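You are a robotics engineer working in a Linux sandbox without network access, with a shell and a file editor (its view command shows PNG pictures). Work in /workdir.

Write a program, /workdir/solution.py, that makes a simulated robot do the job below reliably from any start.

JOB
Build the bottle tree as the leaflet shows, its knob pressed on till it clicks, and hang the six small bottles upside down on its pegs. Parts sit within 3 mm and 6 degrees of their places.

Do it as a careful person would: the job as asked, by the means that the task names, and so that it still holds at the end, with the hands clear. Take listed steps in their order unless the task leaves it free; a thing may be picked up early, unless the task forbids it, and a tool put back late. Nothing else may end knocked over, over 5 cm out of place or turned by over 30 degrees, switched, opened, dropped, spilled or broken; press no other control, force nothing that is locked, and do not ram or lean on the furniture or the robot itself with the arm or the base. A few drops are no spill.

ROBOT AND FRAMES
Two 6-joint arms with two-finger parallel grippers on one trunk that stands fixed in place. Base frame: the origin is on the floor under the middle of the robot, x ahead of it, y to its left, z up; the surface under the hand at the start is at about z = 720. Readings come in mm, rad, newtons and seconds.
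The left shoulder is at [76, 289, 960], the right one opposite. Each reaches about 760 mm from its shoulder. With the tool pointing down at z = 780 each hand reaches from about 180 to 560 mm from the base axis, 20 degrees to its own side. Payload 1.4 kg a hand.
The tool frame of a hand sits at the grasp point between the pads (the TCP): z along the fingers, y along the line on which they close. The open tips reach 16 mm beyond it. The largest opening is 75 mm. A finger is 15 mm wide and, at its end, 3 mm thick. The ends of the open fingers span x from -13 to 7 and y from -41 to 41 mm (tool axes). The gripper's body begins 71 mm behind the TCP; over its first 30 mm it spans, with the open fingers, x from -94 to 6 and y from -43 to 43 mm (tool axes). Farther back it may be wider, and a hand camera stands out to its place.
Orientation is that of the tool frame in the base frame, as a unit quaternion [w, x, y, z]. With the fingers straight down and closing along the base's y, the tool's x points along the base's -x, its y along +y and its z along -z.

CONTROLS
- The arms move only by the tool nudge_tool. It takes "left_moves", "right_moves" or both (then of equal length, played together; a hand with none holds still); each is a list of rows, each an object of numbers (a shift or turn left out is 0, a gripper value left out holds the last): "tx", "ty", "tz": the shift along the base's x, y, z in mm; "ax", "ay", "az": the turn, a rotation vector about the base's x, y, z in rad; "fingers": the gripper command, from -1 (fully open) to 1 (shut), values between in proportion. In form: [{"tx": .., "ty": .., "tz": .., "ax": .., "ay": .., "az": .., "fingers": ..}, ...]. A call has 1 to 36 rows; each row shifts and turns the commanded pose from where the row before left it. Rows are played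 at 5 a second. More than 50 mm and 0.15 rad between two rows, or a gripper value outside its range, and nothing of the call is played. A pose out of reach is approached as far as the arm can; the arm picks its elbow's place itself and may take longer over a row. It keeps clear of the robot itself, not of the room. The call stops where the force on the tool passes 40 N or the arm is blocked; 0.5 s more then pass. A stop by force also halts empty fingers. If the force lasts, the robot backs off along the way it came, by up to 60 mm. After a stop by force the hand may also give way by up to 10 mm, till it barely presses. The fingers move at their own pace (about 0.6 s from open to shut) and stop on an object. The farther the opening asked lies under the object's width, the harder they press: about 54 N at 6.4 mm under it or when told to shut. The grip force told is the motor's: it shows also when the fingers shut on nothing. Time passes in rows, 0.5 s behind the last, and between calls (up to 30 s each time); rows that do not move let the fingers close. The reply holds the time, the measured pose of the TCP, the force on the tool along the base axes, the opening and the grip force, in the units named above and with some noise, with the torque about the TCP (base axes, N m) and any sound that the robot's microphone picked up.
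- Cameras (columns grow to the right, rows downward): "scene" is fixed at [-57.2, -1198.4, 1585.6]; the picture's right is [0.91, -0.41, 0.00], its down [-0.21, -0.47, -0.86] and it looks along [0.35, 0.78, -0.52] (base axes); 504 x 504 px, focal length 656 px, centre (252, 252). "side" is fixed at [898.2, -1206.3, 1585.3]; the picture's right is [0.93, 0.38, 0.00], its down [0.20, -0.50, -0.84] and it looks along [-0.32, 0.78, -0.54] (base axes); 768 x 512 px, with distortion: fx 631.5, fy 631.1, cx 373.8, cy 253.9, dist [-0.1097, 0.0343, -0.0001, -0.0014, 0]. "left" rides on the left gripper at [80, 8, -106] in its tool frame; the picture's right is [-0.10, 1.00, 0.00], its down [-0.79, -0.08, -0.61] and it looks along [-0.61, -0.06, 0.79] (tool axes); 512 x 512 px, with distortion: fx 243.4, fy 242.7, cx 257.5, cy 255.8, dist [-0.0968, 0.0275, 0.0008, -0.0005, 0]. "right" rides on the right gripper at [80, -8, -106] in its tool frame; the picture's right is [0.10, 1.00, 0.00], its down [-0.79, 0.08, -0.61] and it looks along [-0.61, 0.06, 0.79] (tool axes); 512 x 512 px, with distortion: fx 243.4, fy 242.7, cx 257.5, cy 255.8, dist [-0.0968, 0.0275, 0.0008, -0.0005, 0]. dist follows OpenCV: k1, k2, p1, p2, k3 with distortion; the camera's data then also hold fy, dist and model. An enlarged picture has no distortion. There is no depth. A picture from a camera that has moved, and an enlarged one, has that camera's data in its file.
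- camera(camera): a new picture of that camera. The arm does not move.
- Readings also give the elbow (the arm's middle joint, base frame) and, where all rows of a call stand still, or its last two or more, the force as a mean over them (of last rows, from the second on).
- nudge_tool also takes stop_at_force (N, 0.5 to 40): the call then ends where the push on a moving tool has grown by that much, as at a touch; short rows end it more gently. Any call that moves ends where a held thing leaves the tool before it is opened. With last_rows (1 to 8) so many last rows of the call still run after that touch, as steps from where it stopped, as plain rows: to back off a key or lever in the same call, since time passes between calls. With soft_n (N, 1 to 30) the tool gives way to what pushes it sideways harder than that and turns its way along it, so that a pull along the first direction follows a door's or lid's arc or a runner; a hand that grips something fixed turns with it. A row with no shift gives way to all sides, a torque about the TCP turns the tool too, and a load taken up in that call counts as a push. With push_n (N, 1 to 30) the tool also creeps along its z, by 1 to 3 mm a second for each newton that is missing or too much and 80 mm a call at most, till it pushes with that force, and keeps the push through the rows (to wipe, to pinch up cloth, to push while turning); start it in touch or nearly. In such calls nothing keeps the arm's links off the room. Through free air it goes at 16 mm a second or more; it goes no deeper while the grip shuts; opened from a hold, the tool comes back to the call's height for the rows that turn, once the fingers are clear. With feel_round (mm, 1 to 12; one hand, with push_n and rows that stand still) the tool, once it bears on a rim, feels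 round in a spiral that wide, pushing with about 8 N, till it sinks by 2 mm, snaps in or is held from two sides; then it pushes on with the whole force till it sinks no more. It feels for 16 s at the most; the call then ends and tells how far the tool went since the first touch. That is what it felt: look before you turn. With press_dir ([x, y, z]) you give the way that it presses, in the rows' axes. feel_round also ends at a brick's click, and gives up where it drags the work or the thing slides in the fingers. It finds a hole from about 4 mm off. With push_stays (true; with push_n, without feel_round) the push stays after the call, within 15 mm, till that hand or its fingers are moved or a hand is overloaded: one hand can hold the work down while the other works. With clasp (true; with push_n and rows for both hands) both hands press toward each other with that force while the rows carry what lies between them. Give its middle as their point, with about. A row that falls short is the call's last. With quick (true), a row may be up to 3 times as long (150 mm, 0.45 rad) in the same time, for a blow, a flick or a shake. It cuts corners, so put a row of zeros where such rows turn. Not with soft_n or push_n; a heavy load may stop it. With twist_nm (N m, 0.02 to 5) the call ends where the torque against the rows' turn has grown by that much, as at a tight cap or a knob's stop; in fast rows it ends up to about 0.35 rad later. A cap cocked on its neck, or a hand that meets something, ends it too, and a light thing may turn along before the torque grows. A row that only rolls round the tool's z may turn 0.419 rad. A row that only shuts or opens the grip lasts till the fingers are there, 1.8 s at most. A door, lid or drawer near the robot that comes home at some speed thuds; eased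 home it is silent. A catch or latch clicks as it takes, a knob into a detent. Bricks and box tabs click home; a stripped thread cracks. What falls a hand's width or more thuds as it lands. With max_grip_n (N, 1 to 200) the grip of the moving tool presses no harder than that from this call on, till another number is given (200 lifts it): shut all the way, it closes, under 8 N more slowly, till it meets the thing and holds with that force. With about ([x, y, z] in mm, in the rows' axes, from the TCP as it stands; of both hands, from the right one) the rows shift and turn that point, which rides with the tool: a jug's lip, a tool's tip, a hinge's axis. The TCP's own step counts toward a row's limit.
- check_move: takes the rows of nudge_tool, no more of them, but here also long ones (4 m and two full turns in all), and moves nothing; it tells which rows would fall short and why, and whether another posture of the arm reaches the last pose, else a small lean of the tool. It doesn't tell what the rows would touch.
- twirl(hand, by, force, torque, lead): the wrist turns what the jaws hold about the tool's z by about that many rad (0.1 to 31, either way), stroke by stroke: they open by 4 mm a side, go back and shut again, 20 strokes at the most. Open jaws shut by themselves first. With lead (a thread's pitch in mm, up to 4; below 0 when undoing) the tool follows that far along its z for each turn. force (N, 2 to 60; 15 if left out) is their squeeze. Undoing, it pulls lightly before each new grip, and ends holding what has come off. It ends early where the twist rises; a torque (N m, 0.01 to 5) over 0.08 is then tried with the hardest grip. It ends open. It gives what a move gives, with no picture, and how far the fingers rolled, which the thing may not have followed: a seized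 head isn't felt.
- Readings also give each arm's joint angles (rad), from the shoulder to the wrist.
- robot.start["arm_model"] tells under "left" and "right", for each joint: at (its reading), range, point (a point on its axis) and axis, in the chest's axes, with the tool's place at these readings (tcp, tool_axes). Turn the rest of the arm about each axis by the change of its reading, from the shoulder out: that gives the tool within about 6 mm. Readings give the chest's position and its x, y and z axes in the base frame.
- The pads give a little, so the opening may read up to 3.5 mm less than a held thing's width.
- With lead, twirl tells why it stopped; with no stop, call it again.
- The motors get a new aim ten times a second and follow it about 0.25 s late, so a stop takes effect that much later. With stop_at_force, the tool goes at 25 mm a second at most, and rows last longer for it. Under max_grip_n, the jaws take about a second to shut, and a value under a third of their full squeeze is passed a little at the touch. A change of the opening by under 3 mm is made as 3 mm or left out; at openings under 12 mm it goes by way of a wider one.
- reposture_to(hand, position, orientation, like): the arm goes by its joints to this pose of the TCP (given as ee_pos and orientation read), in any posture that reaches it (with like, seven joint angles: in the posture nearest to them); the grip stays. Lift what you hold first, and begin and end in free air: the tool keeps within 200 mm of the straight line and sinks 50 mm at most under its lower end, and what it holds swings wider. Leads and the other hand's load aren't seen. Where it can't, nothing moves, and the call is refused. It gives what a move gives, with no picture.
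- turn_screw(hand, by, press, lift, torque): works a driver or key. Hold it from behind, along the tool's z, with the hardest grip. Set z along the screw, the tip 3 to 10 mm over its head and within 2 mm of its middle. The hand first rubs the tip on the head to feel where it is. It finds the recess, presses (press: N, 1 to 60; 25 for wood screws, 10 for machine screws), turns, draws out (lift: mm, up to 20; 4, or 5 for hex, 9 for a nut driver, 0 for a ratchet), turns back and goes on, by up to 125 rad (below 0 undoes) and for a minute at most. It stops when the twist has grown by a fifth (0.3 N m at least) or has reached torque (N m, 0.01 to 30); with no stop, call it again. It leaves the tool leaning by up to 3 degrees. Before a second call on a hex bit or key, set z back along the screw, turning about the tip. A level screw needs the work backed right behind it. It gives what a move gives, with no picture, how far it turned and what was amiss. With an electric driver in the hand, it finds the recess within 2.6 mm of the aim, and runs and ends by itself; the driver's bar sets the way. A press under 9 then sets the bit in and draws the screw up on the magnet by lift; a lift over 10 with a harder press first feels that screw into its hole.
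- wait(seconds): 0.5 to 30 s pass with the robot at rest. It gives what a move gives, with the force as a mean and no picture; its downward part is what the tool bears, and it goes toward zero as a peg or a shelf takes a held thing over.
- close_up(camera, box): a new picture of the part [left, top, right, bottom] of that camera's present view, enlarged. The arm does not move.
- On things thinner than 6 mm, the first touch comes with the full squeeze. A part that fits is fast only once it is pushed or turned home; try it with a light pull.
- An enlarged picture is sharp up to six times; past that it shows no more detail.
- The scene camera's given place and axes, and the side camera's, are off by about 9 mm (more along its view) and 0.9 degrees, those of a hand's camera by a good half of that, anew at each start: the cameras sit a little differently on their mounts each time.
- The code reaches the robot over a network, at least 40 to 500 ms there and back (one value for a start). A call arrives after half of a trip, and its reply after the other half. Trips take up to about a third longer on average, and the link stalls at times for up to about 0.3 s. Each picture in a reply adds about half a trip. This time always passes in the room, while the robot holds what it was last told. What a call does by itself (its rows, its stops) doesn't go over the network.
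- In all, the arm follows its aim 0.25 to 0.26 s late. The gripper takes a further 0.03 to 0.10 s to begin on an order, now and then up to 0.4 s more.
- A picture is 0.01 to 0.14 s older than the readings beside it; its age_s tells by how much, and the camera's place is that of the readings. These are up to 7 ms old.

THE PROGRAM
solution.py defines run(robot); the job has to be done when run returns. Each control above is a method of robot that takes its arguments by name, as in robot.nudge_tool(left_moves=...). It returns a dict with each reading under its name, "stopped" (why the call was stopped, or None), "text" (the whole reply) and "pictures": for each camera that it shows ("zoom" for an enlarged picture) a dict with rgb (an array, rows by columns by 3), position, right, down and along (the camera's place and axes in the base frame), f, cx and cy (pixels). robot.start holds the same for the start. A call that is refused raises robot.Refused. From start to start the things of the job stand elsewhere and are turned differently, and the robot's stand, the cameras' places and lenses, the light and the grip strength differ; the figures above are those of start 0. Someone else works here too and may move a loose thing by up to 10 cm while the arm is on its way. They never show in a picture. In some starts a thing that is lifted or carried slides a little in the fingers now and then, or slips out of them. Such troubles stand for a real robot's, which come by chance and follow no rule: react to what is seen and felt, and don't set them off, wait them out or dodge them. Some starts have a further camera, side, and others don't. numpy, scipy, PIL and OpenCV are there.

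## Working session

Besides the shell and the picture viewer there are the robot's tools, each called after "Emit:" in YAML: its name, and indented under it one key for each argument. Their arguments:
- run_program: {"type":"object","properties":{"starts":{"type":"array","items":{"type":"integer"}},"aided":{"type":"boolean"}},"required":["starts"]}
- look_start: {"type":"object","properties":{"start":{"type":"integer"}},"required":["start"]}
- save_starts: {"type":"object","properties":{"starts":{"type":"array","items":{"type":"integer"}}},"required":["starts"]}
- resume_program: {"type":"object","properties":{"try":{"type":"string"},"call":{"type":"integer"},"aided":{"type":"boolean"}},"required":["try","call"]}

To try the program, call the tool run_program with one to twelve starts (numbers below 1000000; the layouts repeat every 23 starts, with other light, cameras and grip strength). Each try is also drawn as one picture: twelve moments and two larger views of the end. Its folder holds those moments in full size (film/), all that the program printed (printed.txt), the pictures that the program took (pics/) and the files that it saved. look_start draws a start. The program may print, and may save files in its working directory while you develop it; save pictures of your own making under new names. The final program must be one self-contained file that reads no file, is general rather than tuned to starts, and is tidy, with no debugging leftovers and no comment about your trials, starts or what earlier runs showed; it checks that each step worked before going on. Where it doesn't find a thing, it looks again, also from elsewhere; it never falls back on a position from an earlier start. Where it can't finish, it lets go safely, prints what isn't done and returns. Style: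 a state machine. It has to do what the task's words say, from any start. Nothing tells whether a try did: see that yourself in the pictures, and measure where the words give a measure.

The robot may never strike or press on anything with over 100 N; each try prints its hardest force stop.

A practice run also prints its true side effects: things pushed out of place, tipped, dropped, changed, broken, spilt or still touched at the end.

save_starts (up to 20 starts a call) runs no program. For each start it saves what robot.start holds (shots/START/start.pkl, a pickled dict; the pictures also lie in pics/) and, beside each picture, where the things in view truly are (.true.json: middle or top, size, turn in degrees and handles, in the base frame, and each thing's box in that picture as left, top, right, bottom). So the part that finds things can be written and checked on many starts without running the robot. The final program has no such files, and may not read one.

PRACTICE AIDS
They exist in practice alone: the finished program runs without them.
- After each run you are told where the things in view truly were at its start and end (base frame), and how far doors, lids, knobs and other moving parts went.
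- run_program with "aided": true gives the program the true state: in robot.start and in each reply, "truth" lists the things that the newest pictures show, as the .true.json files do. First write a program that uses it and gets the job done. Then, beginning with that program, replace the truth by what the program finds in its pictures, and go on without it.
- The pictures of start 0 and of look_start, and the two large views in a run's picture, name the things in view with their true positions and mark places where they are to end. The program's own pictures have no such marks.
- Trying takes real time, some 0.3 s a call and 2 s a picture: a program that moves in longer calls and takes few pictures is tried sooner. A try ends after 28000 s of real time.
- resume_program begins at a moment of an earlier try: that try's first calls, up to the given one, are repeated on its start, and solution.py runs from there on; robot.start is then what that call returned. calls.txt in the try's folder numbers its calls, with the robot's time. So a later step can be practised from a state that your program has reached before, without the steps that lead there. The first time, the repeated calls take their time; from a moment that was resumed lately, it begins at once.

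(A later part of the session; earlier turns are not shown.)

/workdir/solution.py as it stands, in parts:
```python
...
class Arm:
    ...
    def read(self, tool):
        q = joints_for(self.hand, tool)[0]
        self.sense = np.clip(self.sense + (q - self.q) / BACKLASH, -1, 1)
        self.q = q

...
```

Emit:
run_program:
  starts: [508,510,511,514,516,517,519,521]

```text
start 508: the program ran to its end; ended at 994 s after 714 calls; force stops 0; side effects: none; picture: runs/042_start508/film.png
truly, at the start (base frame, mm): bottle tree foot middle [586.0, -46.0, 785.0], turned 168.0 degrees; upper tier middle [365.0, -33.0, 768.0], turned 102.0 degrees; draining peg middle [472.0, 308.0, 785.0], turned -103.0 degrees; small sauce bottle middle [484.0, -313.0, 800.0], turned 109.0 degrees; draining peg middle [521.0, 297.0, 785.0], turned -103.0 degrees; small sauce bottle middle [456.0, -589.0, 800.0], turned 156.0 degrees; draining peg middle [460.0, 260.0, 785.0], turned -103.0 degrees; small sauce bottle middle [685.0, -328.0, 800.0], turned 96.0 degrees; draining peg middle [509.0, 248.0, 785.0], turned -103.0 degrees; small sauce bottle middle [624.0, -432.0, 800.0], turned 141.0 degrees; draining peg middle [449.0, 211.0, 785.0], turned -103.0 degrees; small sauce bottle middle [493.0, -415.0, 800.0], turned -84.0 degrees; draining peg middle [497.0, 199.0, 785.0], turned -103.0 degrees; small sauce bottle middle [365.0, -470.0, 800.0], turned -11.0 degrees; top knob middle [665.0, 277.0, 738.0], turned -75.0 degrees; peg holder middle [485.0, 254.0, 740.0], turned -103.0 degrees
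truly, at the end (base frame, mm): bottle tree foot middle [518.0, -36.0, 785.0], turned -13.0 degrees; upper tier middle [526.0, -43.0, 878.0], turned -132.0 degrees; small sauce bottle middle [495.0, -137.0, 853.0], turned 80.0 degrees; small sauce bottle middle [539.0, 65.0, 955.0], turned -78.0 degrees; small sauce bottle middle [617.0, -5.0, 853.0], turned 50.0 degrees; small sauce bottle middle [442.0, 34.0, 854.0], turned -99.0 degrees; small sauce bottle middle [420.0, -69.0, 955.0], turned 165.0 degrees; small sauce bottle middle [595.0, -105.0, 956.0], turned 68.0 degrees; top knob middle [518.0, -36.0, 933.0], turned 96.0 degrees; peg holder middle [486.0, 253.0, 740.0], turned -104.0 degrees
The bottle tree is built and the six bottles hang on it.

start 510: the program ran to its end; ended at 959 s after 657 calls; force stops 0; side effects: none; picture: runs/042_start510/film.png
truly, at the start (base frame, mm): bottle tree foot middle [453.0, -14.0, 785.0], turned -179.0 degrees; upper tier middle [487.0, 266.0, 768.0], turned 165.0 degrees; draining peg middle [306.0, 266.0, 785.0], turned -95.0 degrees; small sauce bottle middle [466.0, -332.0, 800.0], turned -110.0 degrees; draining peg middle [356.0, 261.0, 785.0], turned -95.0 degrees; small sauce bottle middle [765.0, -338.0, 800.0], turned 100.0 degrees; draining peg middle [301.0, 216.0, 785.0], turned -95.0 degrees; small sauce bottle middle [382.0, -416.0, 800.0], turned -43.0 degrees; draining peg middle [351.0, 211.0, 785.0], turned -95.0 degrees; small sauce bottle middle [588.0, -209.0, 800.0], turned 56.0 degrees; draining peg middle [297.0, 166.0, 785.0], turned -95.0 degrees; small sauce bottle middle [740.0, -215.0, 800.0], turned -85.0 degrees; draining peg middle [347.0, 161.0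, 785.0], turned -95.0 degrees; small sauce bottle middle [486.0, -470.0, 800.0], turned 96.0 degrees; top knob middle [532.0, 381.0, 738.0], turned 101.0 degrees; peg holder middle [326.0, 213.0, 740.0], turned -95.0 degrees
truly, at the end (base frame, mm): bottle tree foot middle [454.0, -35.0, 785.0], turned -32.0 degrees; upper tier middle [460.0, -26.0, 878.0], turned -33.0 degrees; small sauce bottle middle [350.0, -31.0, 955.0], turned -95.0 degrees; small sauce bottle middle [405.0, 57.0, 853.0], turned 8.0 degrees; small sauce bottle middle [501.0, -127.0, 956.0], turned -36.0 degrees; small sauce bottle middle [399.0, -123.0, 853.0], turned 148.0 degrees; small sauce bottle middle [557.0, -39.0, 853.0], turned -151.0 degrees; small sauce bottle middle [510.0, 52.0, 956.0], turned 177.0 degrees; top knob middle [454.0, -35.0, 933.0], turned -172.0 degrees; peg holder middle [327.0, 213.0, 740.0], turned -95.0 degrees
The bottle tree is built and the six bottles hang on it.

start 511: the program ran to its end; ended at 1168 s after 692 calls; force stops 0; side effects: none; picture: runs/042_start511/film.png
truly, at the start (base frame, mm): bottle tree foot middle [427.0, 4.0, 785.0], turned -105.0 degrees; upper tier middle [523.0, 480.0, 768.0], turned -37.0 degrees; draining peg middle [465.0, 330.0, 785.0], turned -94.0 degrees; small sauce bottle middle [756.0, 5.0, 800.0], turned -163.0 degrees; draining peg middle [515.0, 327.0, 785.0], turned -94.0 degrees; small sauce bottle middle [572.0, -244.0, 800.0], turned 0.0 degrees; draining peg middle [462.0, 280.0, 785.0], turned -94.0 degrees; small sauce bottle middle [697.0, -210.0, 800.0], turned 130.0 degrees; draining peg middle [512.0, 277.0, 785.0], turned -94.0 degrees; small sauce bottle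 middle [441.0, -259.0, 800.0], turned 14.0 degrees; draining peg middle [459.0, 230.0, 785.0], turned -94.0 degrees; small sauce bottle middle [685.0, -420.0, 800.0], turned -83.0 degrees; draining peg middle [509.0, 227.0, 785.0], turned -94.0 degrees; small sauce bottle middle [545.0, -389.0, 800.0], turned -107.0 degrees; top knob middle [398.0, 482.0, 738.0], turned -113.0 degrees; peg holder middle [487.0, 278.0, 740.0], turned -94.0 degrees
truly, at the end (base frame, mm): bottle tree foot middle [405.0, -15.0, 785.0], turned 93.0 degrees; upper tier middle [394.0, -15.0, 878.0], turned 93.0 degrees; small sauce bottle middle [454.0, 77.0, 956.0], turned 162.0 degrees; small sauce bottle middle [509.0, -10.0, 854.0], turned -77.0 degrees; small sauce bottle middle [358.0, -107.0, 853.0], turned 110.0 degrees; small sauce bottle middle [349.0, 72.0, 853.0], turned 3.0 degrees; small sauce bottle middle [461.0, -102.0, 955.0], turned -7.0 degrees; small sauce bottle middle [302.0, -20.0, 955.0], turned 158.0 degrees; top knob middle [405.0, -15.0, 933.0], turned 9.0 degrees; peg holder middle [487.0, 278.0, 740.0], turned -94.0 degrees
The bottle tree is built and the six bottles hang on it.

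start 514: the program ran to its end; ended at 1161 s after 771 calls; force stops 0; side effects: none; picture: runs/042_start514/film.png
truly, at the start (base frame, mm): bottle tree foot middle [537.0, -128.0, 785.0], turned -93.0 degrees; upper tier middle [613.0, 333.0, 768.0], turned 11.0 degrees; draining peg middle [448.0, 193.0, 785.0], turned -121.0 degrees; small sauce bottle middle [498.0, -357.0, 800.0], turned 171.0 degrees; draining peg middle [491.0, 167.0, 785.0], turned -121.0 degrees; small sauce bottle middle [488.0, -513.0, 800.0], turned 96.0 degrees; draining peg middle [423.0, 150.0, 785.0], turned -121.0 degrees; small sauce bottle middle [412.0, -607.0, 800.0], turned -74.0 degrees; draining peg middle [466.0, 124.0, 785.0], turned -121.0 degrees; small sauce bottle middle [650.0, -345.0, 800.0], turned 139.0 degrees; draining peg middle [397.0, 107.0, 785.0], turned -121.0 degrees; small sauce bottle middle [592.0, -573.0, 800.0], turned 115.0 degrees; draining peg middle [440.0, 81.0, 785.0], turned -121.0 degrees; small sauce bottle middle [398.0, -507.0, 800.0], turned 71.0 degrees; top knob middle [601.0, 116.0, 738.0], turned -1.0 degrees; peg holder middle [444.0, 137.0, 740.0], turned -121.0 degrees
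truly, at the end (base frame, mm): bottle tree foot middle [519.0, -109.0, 785.0], turned -136.0 degrees; upper tier middle [522.0, -98.0, 878.0], turned -15.0 degrees; small sauce bottle middle [447.0, -35.0, 853.0], turned 89.0 degrees; small sauce bottle middle [491.0, -209.0, 853.0], turned 145.0 degrees; small sauce bottle middle [546.0, -9.0, 956.0], turned 40.0 degrees; small sauce bottle middle [620.0, -83.0, 853.0], turned 109.0 degrees; small sauce bottle middle [419.0, -136.0, 956.0], turned -71.0 degrees; small sauce bottle middle [592.0, -182.0, 956.0], turned -47.0 degrees; top knob middle [519.0, -109.0, 933.0], turned -13.0 degrees; peg holder middle [445.0, 137.0, 740.0], turned -121.0 degrees
The bottle tree is built and the six bottles hang on it.

start 516: the program ran to its end; ended at 1273 s after 707 calls; force stops 0; side effects: none; picture: runs/042_start516/film.png
truly, at the start (base frame, mm): bottle tree foot middle [447.0, -109.0, 785.0], turned -5.0 degrees; upper tier middle [612.0, 94.0, 768.0], turned 158.0 degrees; draining peg middle [423.0, 208.0, 785.0], turned -74.0 degrees; small sauce bottle middle [332.0, -421.0, 800.0], turned -155.0 degrees; draining peg middle [471.0, 223.0, 785.0], turned -74.0 degrees; small sauce bottle middle [435.0, -519.0, 800.0], turned 71.0 degrees; draining peg middle [437.0, 161.0, 785.0], turned -74.0 degrees; small sauce bottle middle [285.0, -648.0, 800.0], turned -85.0 degrees; draining peg middle [485.0, 175.0, 785.0], turned -74.0 degrees; small sauce bottle middle [312.0, -511.0, 800.0], turned 21.0 degrees; draining peg middle [451.0, 113.0, 785.0], turned -74.0 degrees; small sauce bottle middle [451.0, -398.0, 800.0], turned -144.0 degrees; draining peg middle [499.0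, 127.0, 785.0], turned -74.0 degrees; small sauce bottle middle [648.0, -364.0, 800.0], turned -145.0 degrees; top knob middle [608.0, 216.0, 738.0], turned -112.0 degrees; peg holder middle [461.0, 168.0, 740.0], turned -74.0 degrees
truly, at the end (base frame, mm): bottle tree foot middle [445.0, -79.0, 785.0], turned -109.0 degrees; upper tier middle [443.0, -69.0, 878.0], turned 11.0 degrees; small sauce bottle middle [347.0, -46.0, 853.0], turned -103.0 degrees; small sauce bottle middle [424.0, 22.0, 956.0], turned 168.0 degrees; small sauce bottle middle [368.0, -148.0, 956.0], turned -45.0 degrees; small sauce bottle middle [543.0, -113.0, 955.0], turned -140.0 degrees; small sauce bottle middle [465.0, -181.0, 853.0], turned -86.0 degrees; small sauce bottle middle [523.0, -11.0, 853.0], turned -74.0 degrees; top knob middle [445.0, -80.0, 933.0], turned 126.0 degrees; peg holder middle [462.0, 167.0, 740.0], turned -74.0 degrees
The bottle tree is built and the six bottles hang on it.

start 517: the program ran to its end; ended at 1008 s after 737 calls; force stops 0; side effects: none; picture: runs/042_start517/film.png
truly, at the start (base frame, mm): bottle tree foot middle [598.0, -88.0, 785.0], turned 86.0 degrees; upper tier middle [674.0, 160.0, 768.0], turned -140.0 degrees; draining peg middle [468.0, 215.0, 785.0], turned -78.0 degrees; small sauce bottle middle [420.0, -286.0, 800.0], turned 172.0 degrees; draining peg middle [517.0, 225.0, 785.0], turned -78.0 degrees; small sauce bottle middle [393.0, -96.0, 800.0], turned 107.0 degrees; draining peg middle [478.0, 166.0, 785.0], turned -78.0 degrees; small sauce bottle middle [500.0, -311.0, 800.0], turned 55.0 degrees; draining peg middle [527.0, 176.0, 785.0], turned -78.0 degrees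; small sauce bottle middle [441.0, -502.0, 800.0], turned 121.0 degrees; draining peg middle [488.0, 117.0, 785.0], turned -78.0 degrees; small sauce bottle middle [699.0, -285.0, 800.0], turned 53.0 degrees; draining peg middle [537.0, 128.0, 785.0], turned -78.0 degrees; small sauce bottle middle [632.0, -408.0, 800.0], turned -172.0 degrees; top knob middle [638.0, 279.0, 738.0], turned -157.0 degrees; peg holder middle [503.0, 171.0, 740.0], turned -78.0 degrees
truly, at the end (base frame, mm): bottle tree foot middle [510.0, -79.0, 785.0], turned -21.0 degrees; upper tier middle [499.0, -81.0, 878.0], turned 99.0 degrees; small sauce bottle middle [408.0, -95.0, 955.0], turned -103.0 degrees; small sauce bottle middle [612.0, -62.0, 853.0], turned -22.0 degrees; small sauce bottle middle [444.0, 1.0, 853.0], turned 58.0 degrees; small sauce bottle middle [548.0, 17.0, 956.0], turned -126.0 degrees; small sauce bottle middle [474.0, -176.0, 853.0], turned 130.0 degrees; small sauce bottle middle [574.0, -160.0, 956.0], turned -150.0 degrees; top knob middle [510.0, -79.0, 933.0], turned 33.0 degrees; peg holder middle [501.0, 171.0, 740.0], turned -78.0 degrees
The bottle tree is built and the six bottles hang on it.

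start 519: the program ran to its end; ended at 1044 s after 760 calls; force stops 0; side effects: none; picture: runs/042_start519/film.png
truly, at the start (base frame, mm): bottle tree foot middle [485.0, -162.0, 785.0], turned -171.0 degrees; upper tier middle [617.0, 98.0, 768.0], turned -162.0 degrees; draining peg middle [418.0, 191.0, 785.0], turned -100.0 degrees; small sauce bottle middle [408.0, -378.0, 800.0], turned 136.0 degrees; draining peg middle [468.0, 182.0, 785.0], turned -100.0 degrees; small sauce bottle middle [358.0, -493.0, 800.0], turned -159.0 degrees; draining peg middle [410.0, 142.0, 785.0], turned -100.0 degrees; small sauce bottle middle [604.0, -602.0, 800.0], turned 40.0 degrees; draining peg middle [459.0, 133.0, 785.0], turned -100.0 degrees; small sauce bottle middle [499.0, -430.0, 800.0], turned 41.0 degrees; draining peg middle [401.0, 92.0, 785.0], turned -100.0 degrees; small sauce bottle middle [710.0, -217.0, 800.0], turned -147.0 degrees; draining peg middle [450.0, 84.0, 785.0], turned -100.0 degrees; small sauce bottle middle [822.0, -227.0, 800.0], turned 79.0 degrees; top knob middle [616.0, 330.0, 738.0], turned 44.0 degrees; peg holder middle [434.0, 137.0, 740.0], turned -100.0 degrees
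truly, at the end (base frame, mm): bottle tree foot middle [483.0, -130.0, 785.0], turned -172.0 degrees; upper tier middle [484.0, -141.0, 878.0], turned -172.0 degrees; small sauce bottle middle [469.0, -28.0, 853.0], turned -156.0 degrees; small sauce bottle middle [387.0, -91.0, 955.0], turned -6.0 degrees; small sauce bottle middle [565.0, -67.0, 955.0], turned -167.0 degrees; small sauce bottle middle [401.0, -194.0, 853.0], turned -77.0 degrees; small sauce bottle middle [579.0, -169.0, 853.0], turned 44.0 degrees; small sauce bottle middle [498.0, -233.0, 956.0], turned -136.0 degrees; top knob middle [483.0, -130.0, 933.0], turned 9.0 degrees; peg holder middle [435.0, 138.0, 740.0], turned -100.0 degrees
The bottle tree is built and the six bottles hang on it.

start 521: the program ran to its end; ended at 1041 s after 685 calls; force stops 0; side effects: none; picture: runs/042_start521/film.png
truly, at the start (base frame, mm): bottle tree foot middle [519.0, 8.0, 785.0], turned -5.0 degrees; upper tier middle [384.0, 465.0, 768.0], turned -40.0 degrees; draining peg middle [534.0, 335.0, 785.0], turned -117.0 degrees; small sauce bottle middle [518.0, -241.0, 800.0], turned -156.0 degrees; draining peg middle [579.0, 312.0, 785.0], turned -117.0 degrees; small sauce bottle middle [419.0, -335.0, 800.0], turned -30.0 degrees; draining peg middle [511.0, 291.0, 785.0], turned -117.0 degrees; small sauce bottle middle [741.0, -261.0, 800.0], turned -142.0 degrees; draining peg middle [556.0, 268.0, 785.0], turned -117.0 degrees; small sauce bottle middle [438.0, -208.0, 800.0], turned -175.0 degrees; draining peg middle [489.0, 246.0, 785.0], turned -117.0 degrees; small sauce bottle middle [556.0, -356.0, 800.0], turned -158.0 degrees; draining peg middle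 [533.0, 223.0, 785.0], turned -117.0 degrees; small sauce bottle middle [780.0, -363.0, 800.0], turned -44.0 degrees; top knob middle [656.0, 339.0, 738.0], turned 25.0 degrees; peg holder middle [534.0, 279.0, 740.0], turned -117.0 degrees
truly, at the end (base frame, mm): bottle tree foot middle [501.0, -8.0, 785.0], turned -139.0 degrees; upper tier middle [490.0, -10.0, 878.0], turned 102.0 degrees; small sauce bottle middle [602.0, 11.0, 853.0], turned -134.0 degrees; small sauce bottle middle [569.0, -85.0, 956.0], turned 59.0 degrees; small sauce bottle middle [433.0, 70.0, 853.0], turned -110.0 degrees; small sauce bottle middle [467.0, -106.0, 853.0], turned -15.0 degrees; small sauce bottle middle [533.0, 89.0, 956.0], turned 158.0 degrees; small sauce bottle middle [399.0, -29.0, 955.0], turned 171.0 degrees; top knob middle [500.0, -8.0, 933.0], turned -99.0 degrees; peg holder middle [534.0, 278.0, 740.0], turned -117.0 degrees
The bottle tree is built and the six bottles hang on it.
```

View /workdir/runs/041_start503/film.png

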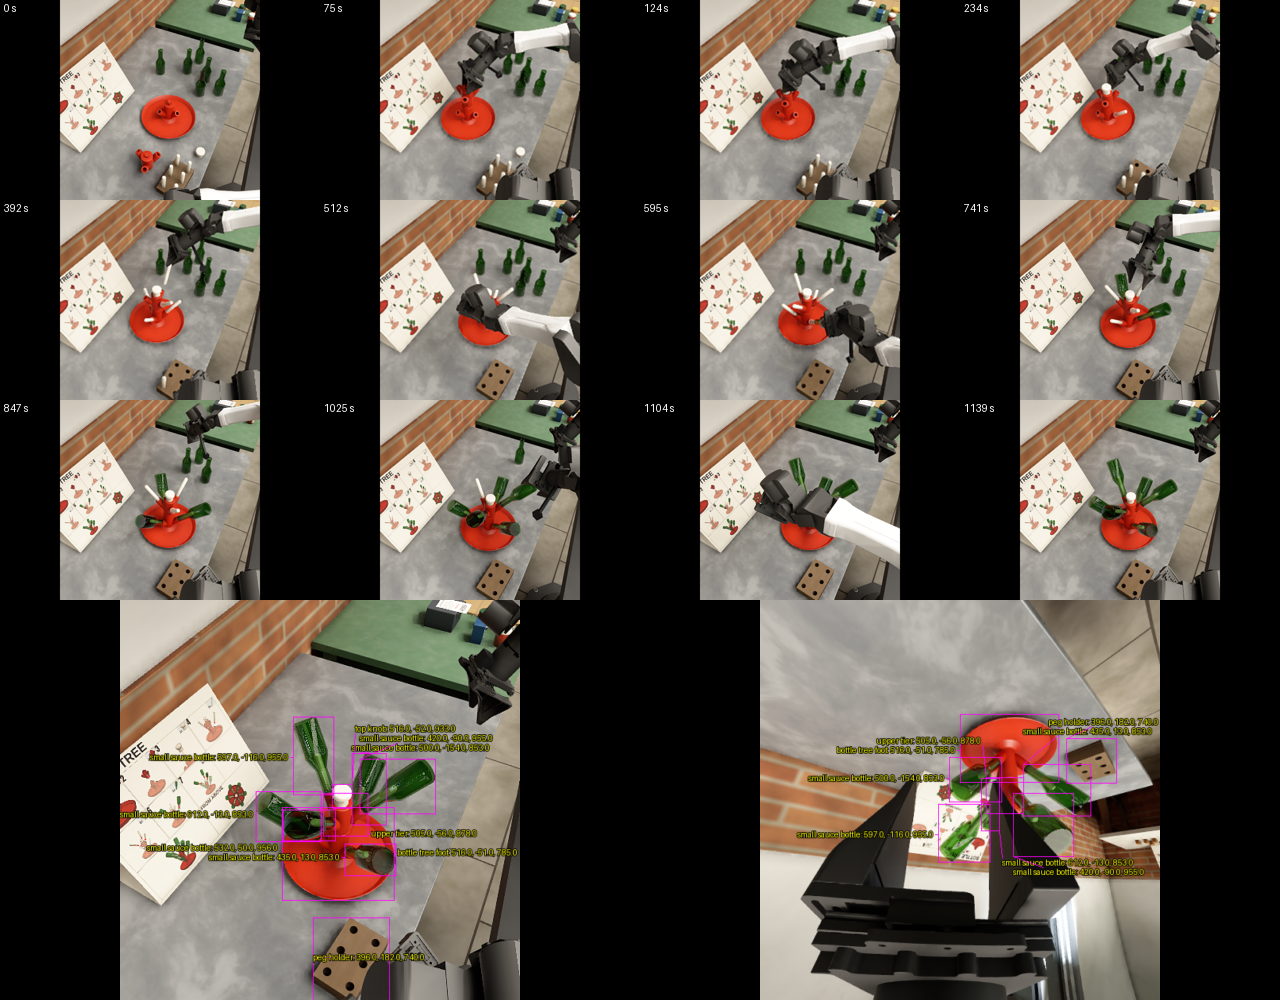

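```bash
cd /workdir && md5sum solution.py tmp/solution_041.py runs/04[12]_*/solution.py | awk '{print $1}' | sort | uniq -c; ls runs/042_start508 runs/042_start508/film; for d in runs/04[12]_*; do echo "$d reposture=$(grep -c reposture $d/calls.txt): $(grep reposture $d/calls.txt | tail -n +3 | awk '{printf "%s@%ss ",$1,$2}')"; grep -v -E "^[0-9]+ [0-9.]+ s (nudge_tool|camera|close_up|reposture_to)$" $d/calls.txt | cut -c1-200; done; echo; echo "known slip for comparison:"; sed -n 493,497p runs/038_start422/calls.txt
python - <<'E'
import glob,cv2,numpy as np
ims=[]
for d in sorted(glob.glob('/workdir/runs/04[12]_*')):
    im=cv2.imread(d+'/film.png')[600:1000,120:520].copy()
    cv2.putText(im,d[-3:],(5,25),0,0.9,(255,0,0),2);ims.append(im)
cv2.imwrite('/workdir/tmp/ends.png',np.vstack([np.hstack(ims[i:i+4]) for i in range(0,16,4)]))
E
```

```text
     18 b270eb269053c7034e032449038b61f6
runs/042_start508:
calls.txt
film
film.png
pics
printed.txt
solution.py

runs/042_start508/film:
00_0s.png
01_53s.png
02_107s.png
03_157s.png
04_227s.png
05_390s.png
06_461s.png
07_584s.png
08_685s.png
09_810s.png
10_991s.png
11_994s.png
runs/041_start500 reposture=2: 
runs/041_start501 reposture=2: 
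runs/041_start502 reposture=2: 
runs/041_start503 reposture=4: 561@842.1s 562@843.0s 
runs/041_start504 reposture=2: 
runs/041_start505 reposture=2: 
runs/041_start506 reposture=2: 
runs/041_start507 reposture=2: 
runs/042_start508 reposture=2: 
runs/042_start510 reposture=2: 
runs/042_start511 reposture=2: 
runs/042_start514 reposture=2: 
runs/042_start516 reposture=2: 
runs/042_start517 reposture=2: 
runs/042_start519 reposture=2: 
runs/042_start521 reposture=2: 

known slip for comparison:
493 790.6 s nudge_tool
494 793.3 s nudge_tool
495 794.3 s reposture_to
496 795.3 s reposture_to
497 795.6 s camera
```

View /workdir/tmp/ends.png

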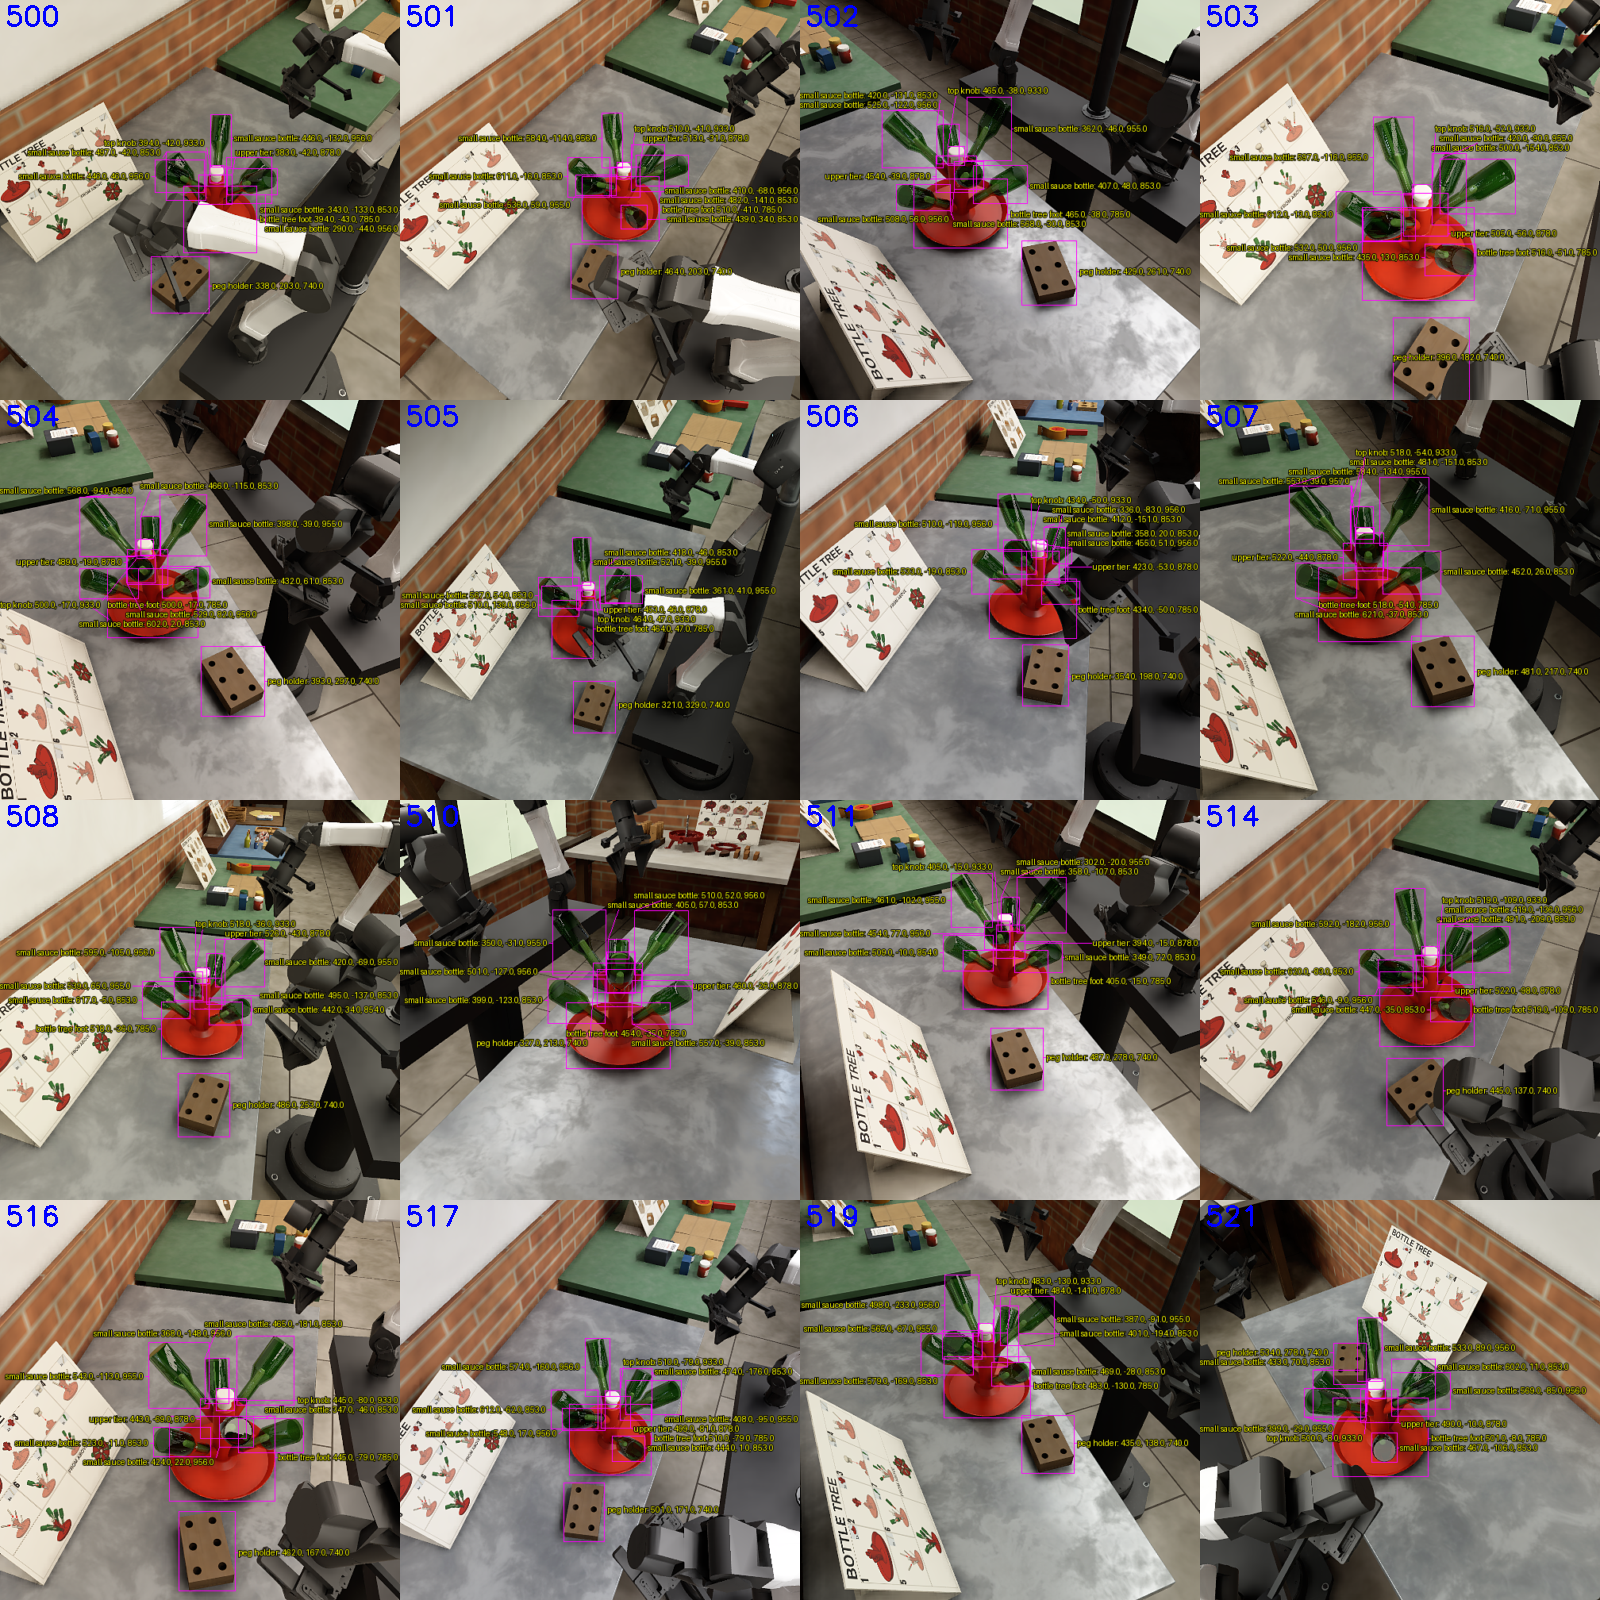

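```bash
cd /workdir && md5sum solution.py tmp/solution_041.py && python3 -c "import ast;ast.parse(open('solution.py').read());print('ok')" && wc -l solution.py && ls runs/041_start503 && sed -n 548,575p runs/041_start503/calls.txt | cut -c1-260 && cat runs/041_start503/printed.txt | tail -20 && ls runs/041_start503/pics | grep -E '^(55[0-9]|56[0-9])_' | grep -v json
```

```text
b270eb269053c7034e032449038b61f6  solution.py
b270eb269053c7034e032449038b61f6  tmp/solution_041.py
ok
2733 solution.py
calls.txt
film
film.png
pics
printed.txt
solution.py
548 820.2 s nudge_tool
549 821.3 s nudge_tool
550 823.5 s nudge_tool
551 823.7 s camera
552 824.4 s camera
553 828.0 s nudge_tool
554 831.6 s nudge_tool
555 831.8 s camera
556 835.4 s nudge_tool
557 835.7 s close_up
558 837.1 s nudge_tool
559 838.4 s nudge_tool
560 841.2 s nudge_tool
561 842.1 s reposture_to
562 843.0 s reposture_to
563 843.3 s camera
564 843.8 s camera
565 844.2 s camera
566 844.5 s camera
567 844.9 s camera
568 847.4 s camera
569 849.9 s nudge_tool
570 850.2 s camera
571 854.0 s nudge_tool
572 854.2 s close_up
573 855.5 s nudge_tool
574 856.7 s nudge_tool
575 858.8 s nudge_tool
The bottle tree is built and the six bottles hang on it.
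550_left.png
551_scene.png
552_right.png
553_left.png
554_side.png
556_zoom.png
564_left.png
566_zoom.png
567_zoom.png
568_zoom.png
569_zoom.png
```

```bash
cd /workdir && ls runs/041_start503/pics | grep -v json | sed -n '1,400p' | tr '\n' ' ' | cut -c1-6000; echo; ls runs/041_start503/film; cat runs/041_start503/pics/550_left.json | cut -c1-800; grep -n -E "camera|close_up" runs/041_start503/calls.txt | wc -l
```

```text
000_left.png 000_right.png 000_scene.png 000_side.png 003_left.png 006_right.png 008_left.png 011_right.png 013_scene.png 014_side.png 015_left.png 016_right.png 017_scene.png 021_right.png 023_zoom.png 030_right.png 031_scene.png 032_right.png 033_left.png 034_side.png 035_scene.png 036_side.png 037_left.png 038_right.png 041_right.png 043_zoom.png 044_zoom.png 045_zoom.png 046_zoom.png 052_zoom.png 055_zoom.png 057_zoom.png 063_zoom.png 068_right.png 069_zoom.png 070_zoom.png 071_zoom.png 072_zoom.png 074_scene.png 076_right.png 079_zoom.png 085_right.png 087_zoom.png 088_zoom.png 089_zoom.png 090_zoom.png 091_zoom.png 094_zoom.png 102_right.png 103_scene.png 105_right.png 108_zoom.png 112_right.png 115_zoom.png 116_zoom.png 117_zoom.png 118_zoom.png 121_zoom.png 123_zoom.png 130_zoom.png 135_right.png 136_zoom.png 137_zoom.png 138_zoom.png 139_zoom.png 140_scene.png 142_right.png 144_zoom.png 150_right.png 151_scene.png 152_right.png 153_left.png 154_side.png 156_zoom.png 157_zoom.png 158_zoom.png 159_zoom.png 165_zoom.png 167_zoom.png 169_zoom.png 170_zoom.png 171_zoom.png 172_zoom.png 179_zoom.png 181_zoom.png 183_zoom.png 184_zoom.png 185_zoom.png 186_zoom.png 191_zoom.png 193_zoom.png 200_zoom.png 204_right.png 205_zoom.png 206_zoom.png 207_zoom.png 208_zoom.png 209_scene.png 211_right.png 213_zoom.png 221_right.png 222_scene.png 225_left.png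 227_zoom.png 234_left.png 236_zoom.png 237_zoom.png 238_zoom.png 239_zoom.png 244_zoom.png 246_zoom.png 252_zoom.png 257_left.png 258_zoom.png 259_zoom.png 260_zoom.png 261_zoom.png 262_scene.png 264_left.png 266_zoom.png 270_left.png 273_zoom.png 274_zoom.png 275_zoom.png 276_zoom.png 278_zoom.png 280_zoom.png 284_zoom.png 288_zoom.png 291_zoom.png 294_zoom.png 298_left.png 299_zoom.png 301_zoom.png 302_zoom.png 303_zoom.png 304_scene.png 307_right.png 309_zoom.png 315_right.png 316_scene.png 317_right.png 318_left.png 319_side.png 321_zoom.png 322_zoom.png 323_zoom.png 324_zoom.png 327_zoom.png 329_zoom.png 332_zoom.png 336_zoom.png 339_zoom.png 342_zoom.png 345_zoom.png 350_right.png 351_scene.png 352_right.png 353_left.png 354_side.png 355_zoom.png 356_zoom.png 357_zoom.png 358_zoom.png 359_scene.png 361_right.png 363_zoom.png 370_right.png 371_scene.png 374_left.png 376_zoom.png 380_left.png 381_scene.png 382_right.png 383_left.png 384_side.png 386_zoom.png 387_zoom.png 388_zoom.png 389_zoom.png 390_zoom.png 392_zoom.png 396_zoom.png 400_zoom.png 403_zoom.png 406_zoom.png 410_left.png 411_scene.png 412_right.png 413_left.png 414_side.png 415_zoom.png 416_zoom.png 417_zoom.png 418_zoom.png 419_scene.png 422_right.png 424_zoom.png 430_left.png 433_zoom.png 440_left.png 442_zoom.png 443_zoom.png 444_zoom.png 445_zoom.png 448_zoom.png 450_zoom.png 459_zoom.png 463_left.png 464_scene.png 467_right.png 469_zoom.png 478_right.png 479_scene.png 481_right.png 483_zoom.png 489_left.png 491_zoom.png 499_left.png 501_zoom.png 502_zoom.png 503_zoom.png 504_zoom.png 507_zoom.png 511_zoom.png 513_zoom.png 522_zoom.png 526_left.png 527_scene.png 530_right.png 532_zoom.png 539_right.png 540_scene.png 542_right.png 544_zoom.png 550_left.png 551_scene.png 552_right.png 553_left.png 554_side.png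 556_zoom.png 564_left.png 566_zoom.png 567_zoom.png 568_zoom.png 569_zoom.png 574_zoom.png 576_zoom.png 578_zoom.png 587_zoom.png 591_left.png 592_scene.png 595_right.png 597_zoom.png 603_scene.png 604_scene.png 605_side.png 606_left.png 607_right.png 608_scene.png 610_right.png 612_zoom.png 618_left.png 620_zoom.png 629_left.png 631_zoom.png 632_zoom.png 633_zoom.png 634_zoom.png 636_zoom.png 638_zoom.png 646_zoom.png 650_left.png 651_scene.png 654_right.png 656_zoom.png 664_right.png 665_scene.png 667_right.png 669_zoom.png 676_left.png 678_zoom.png 685_left.png 686_scene.png 687_right.png 688_left.png 689_side.png 691_zoom.png 692_zoom.png 693_zoom.png 694_zoom.png 698_zoom.png 700_zoom.png 702_zoom.png 710_zoom.png 714_left.png 715_scene.png 718_right.png 720_zoom.png 728_right.png 729_scene.png 731_right.png 733_zoom.png 739_left.png 741_zoom.png 748_left.png 749_scene.png 750_right.png 751_left.png 752_side.png 754_zoom.png 755_zoom.png 756_zoom.png 757_zoom.png 759_zoom.png 762_zoom.png 764_zoom.png 772_zoom.png 776_left.png 777_scene.png 779_scene.png 780_right.png 781_left.png 782_side.png 

00_0s.png
01_75s.png
02_124s.png
03_234s.png
04_392s.png
05_512s.png
06_595s.png
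07_741s.png
08_847s.png
09_1025s.png
10_1104s.png
11_1139s.png
{"position": [452.1, 309.1, 1099.7], "right": [-0.9436, -0.139, -0.3005], "down": [0.0041, 0.9026, -0.4304], "along": [0.331, -0.4073, -0.8512], "f": 243.4, "cx": 257.5, "cy": 255.8, "fy": 242.7, "dist": [-0.0968, 0.0275, 0.0008, -0.0005, 0], "model": "radial", "age_s": 0.044}
320
```

```bash
cd /workdir && python3 - <<'E'
import os,glob
from PIL import Image, ImageDraw
d='runs/041_start503'
calls=[l.split() for l in open(d+'/calls.txt')]
pc=[c for c in calls if c[-1] in('camera','close_up')]
pics=sorted(p for p in os.listdir(d+'/pics') if p.endswith('.png') and not p.startswith('000'))
print(len(pc),len(pics))
sel=[(c,p) for c,p in zip(pc,pics) if 552<=int(c[0])<=580]
for s in sel: print(s)
W=480
n=len(sel); cols=4; rows=(n+cols-1)//cols
M=Image.new('RGB',(W*cols,W*rows))
for i,(c,p) in enumerate(sel):
    im=Image.open(d+'/pics/'+p).convert('RGB'); im.thumbnail((W,W))
    ImageDraw.Draw(im).text((5,5),f'{c[0]} {c[1]}s {p}',fill=(255,0,0))
    M.paste(im,((i%cols)*W,(i//cols)*W))
M.save('tmp/s503.png')
E
```

```text
320 320
(['552', '824.4', 's', 'camera'], '592_scene.png')
(['555', '831.8', 's', 'camera'], '595_right.png')
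(['557', '835.7', 's', 'close_up'], '597_zoom.png')
(['563', '843.3', 's', 'camera'], '603_scene.png')
(['564', '843.8', 's', 'camera'], '604_scene.png')
(['565', '844.2', 's', 'camera'], '605_side.png')
(['566', '844.5', 's', 'camera'], '606_left.png')
(['567', '844.9', 's', 'camera'], '607_right.png')
(['568', '847.4', 's', 'camera'], '608_scene.png')
(['570', '850.2', 's', 'camera'], '610_right.png')
(['572', '854.2', 's', 'close_up'], '612_zoom.png')
(['578', '870.6', 's', 'camera'], '618_left.png')
(['580', '874.8', 's', 'close_up'], '620_zoom.png')
```

View /workdir/tmp/s503.png

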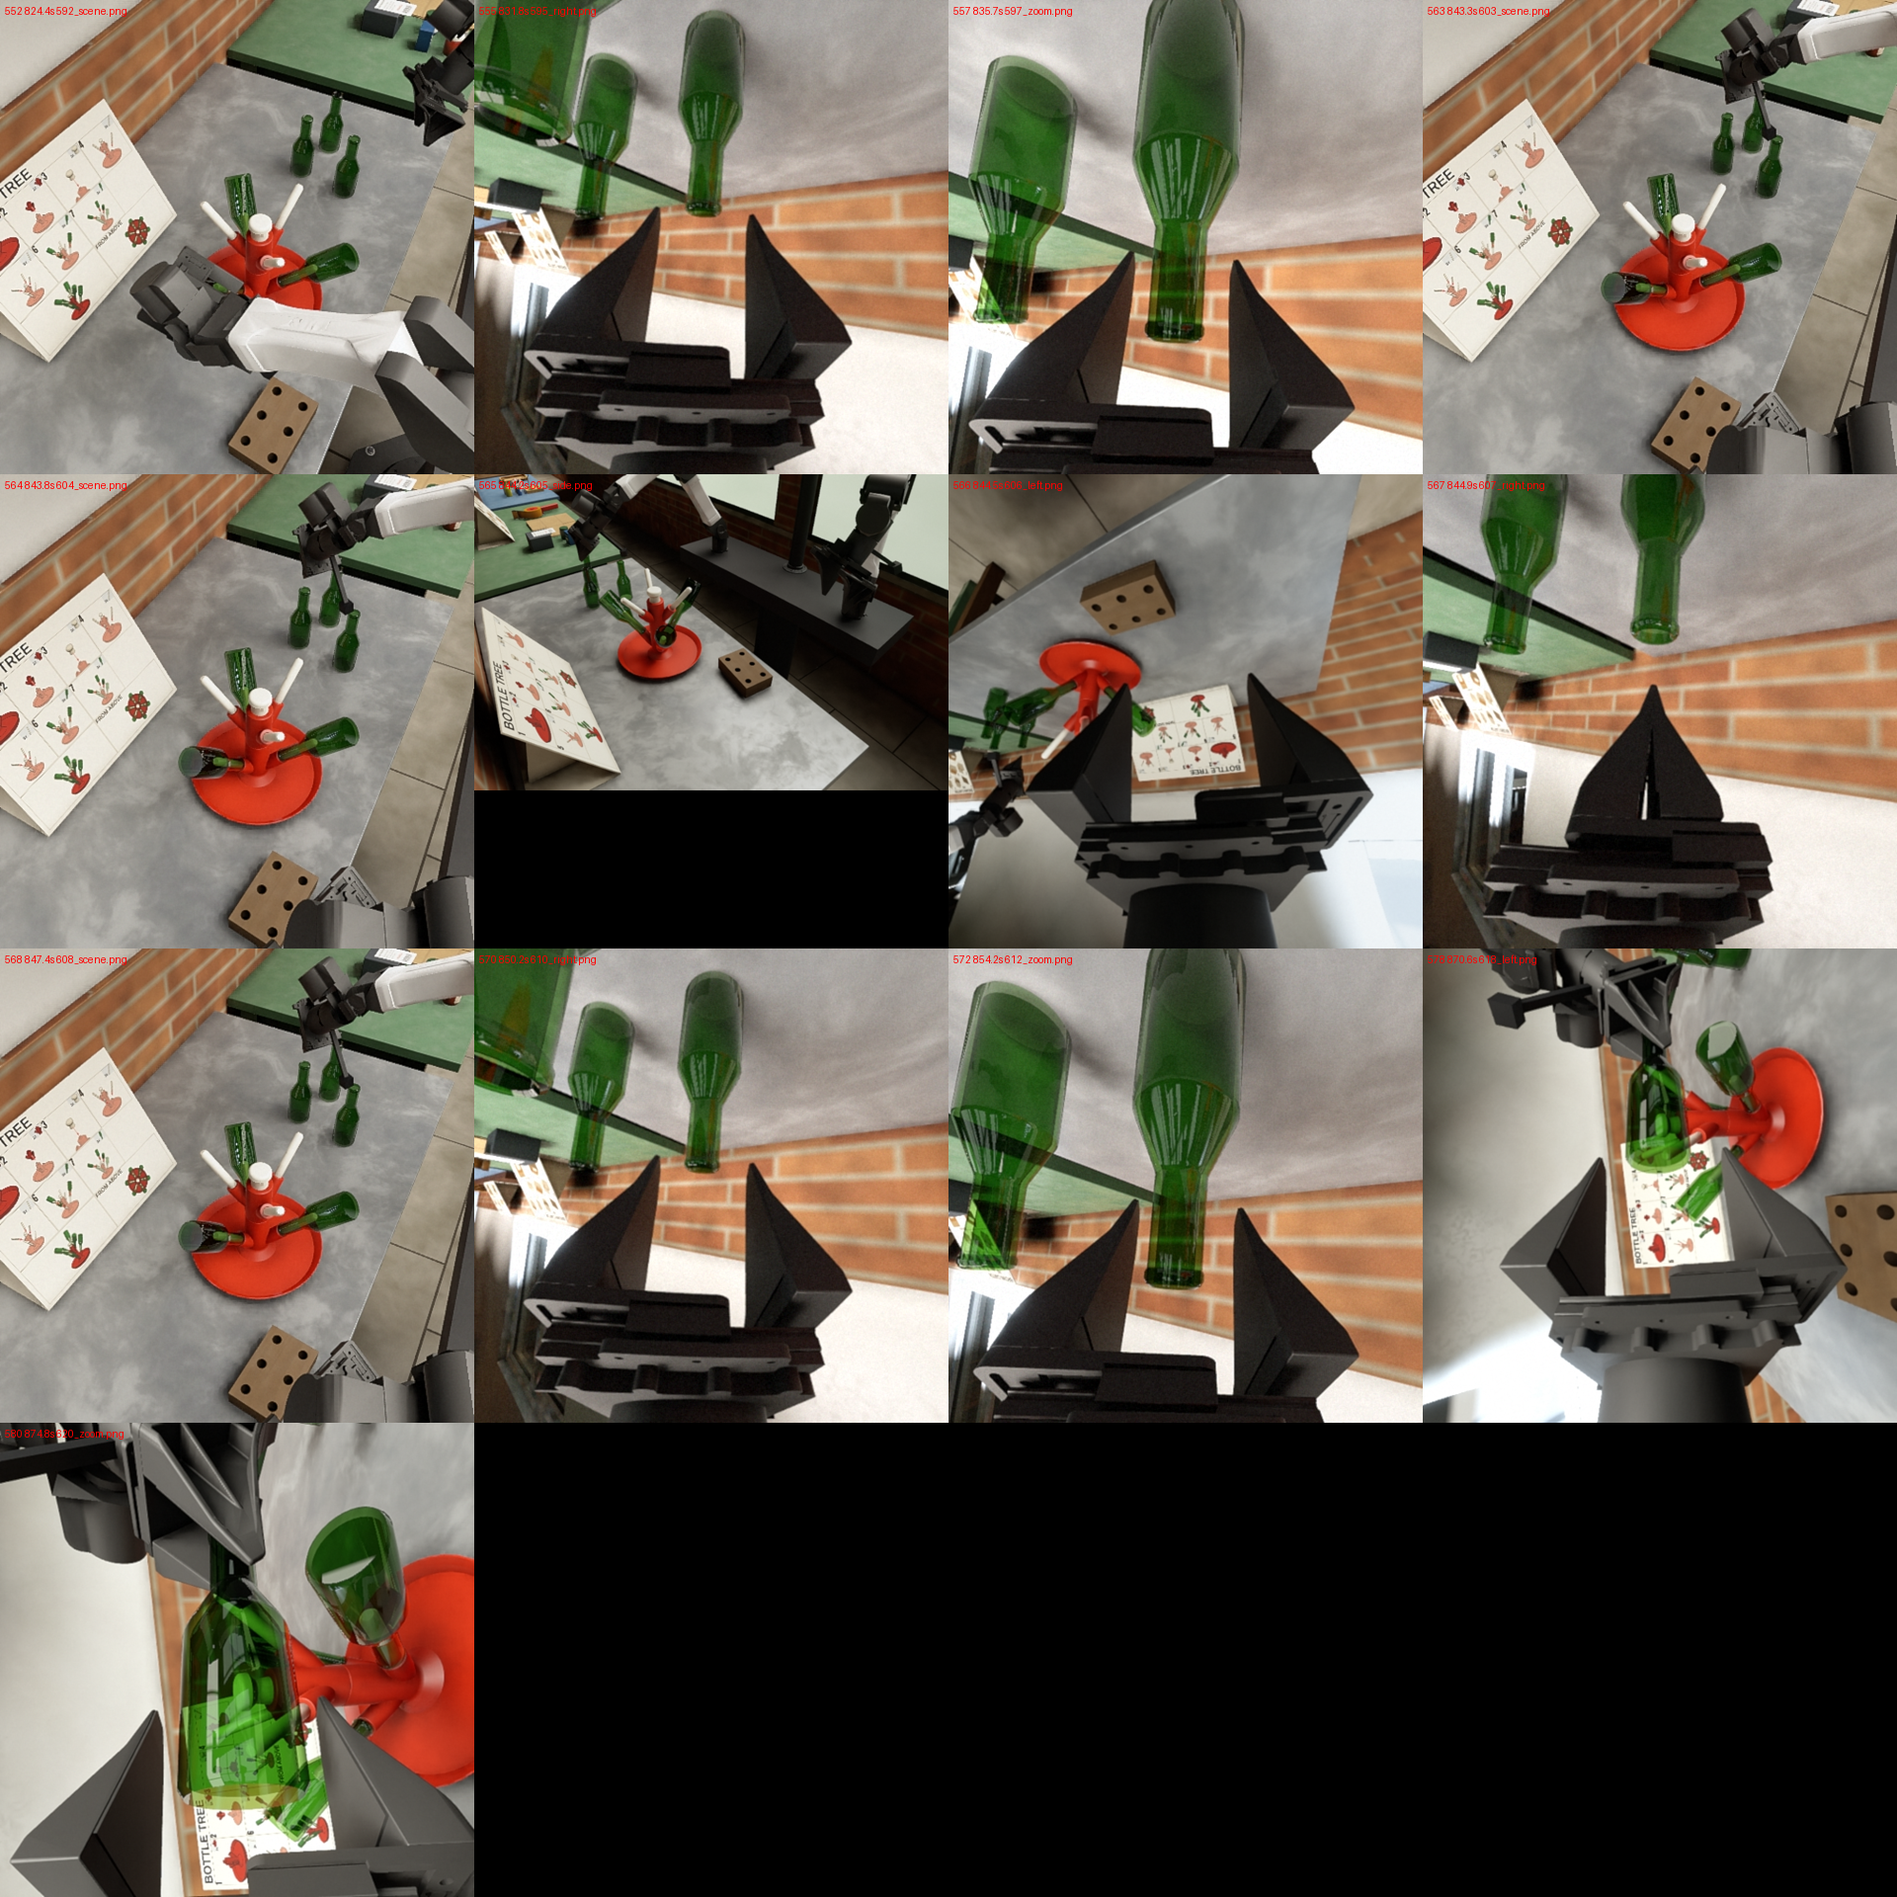

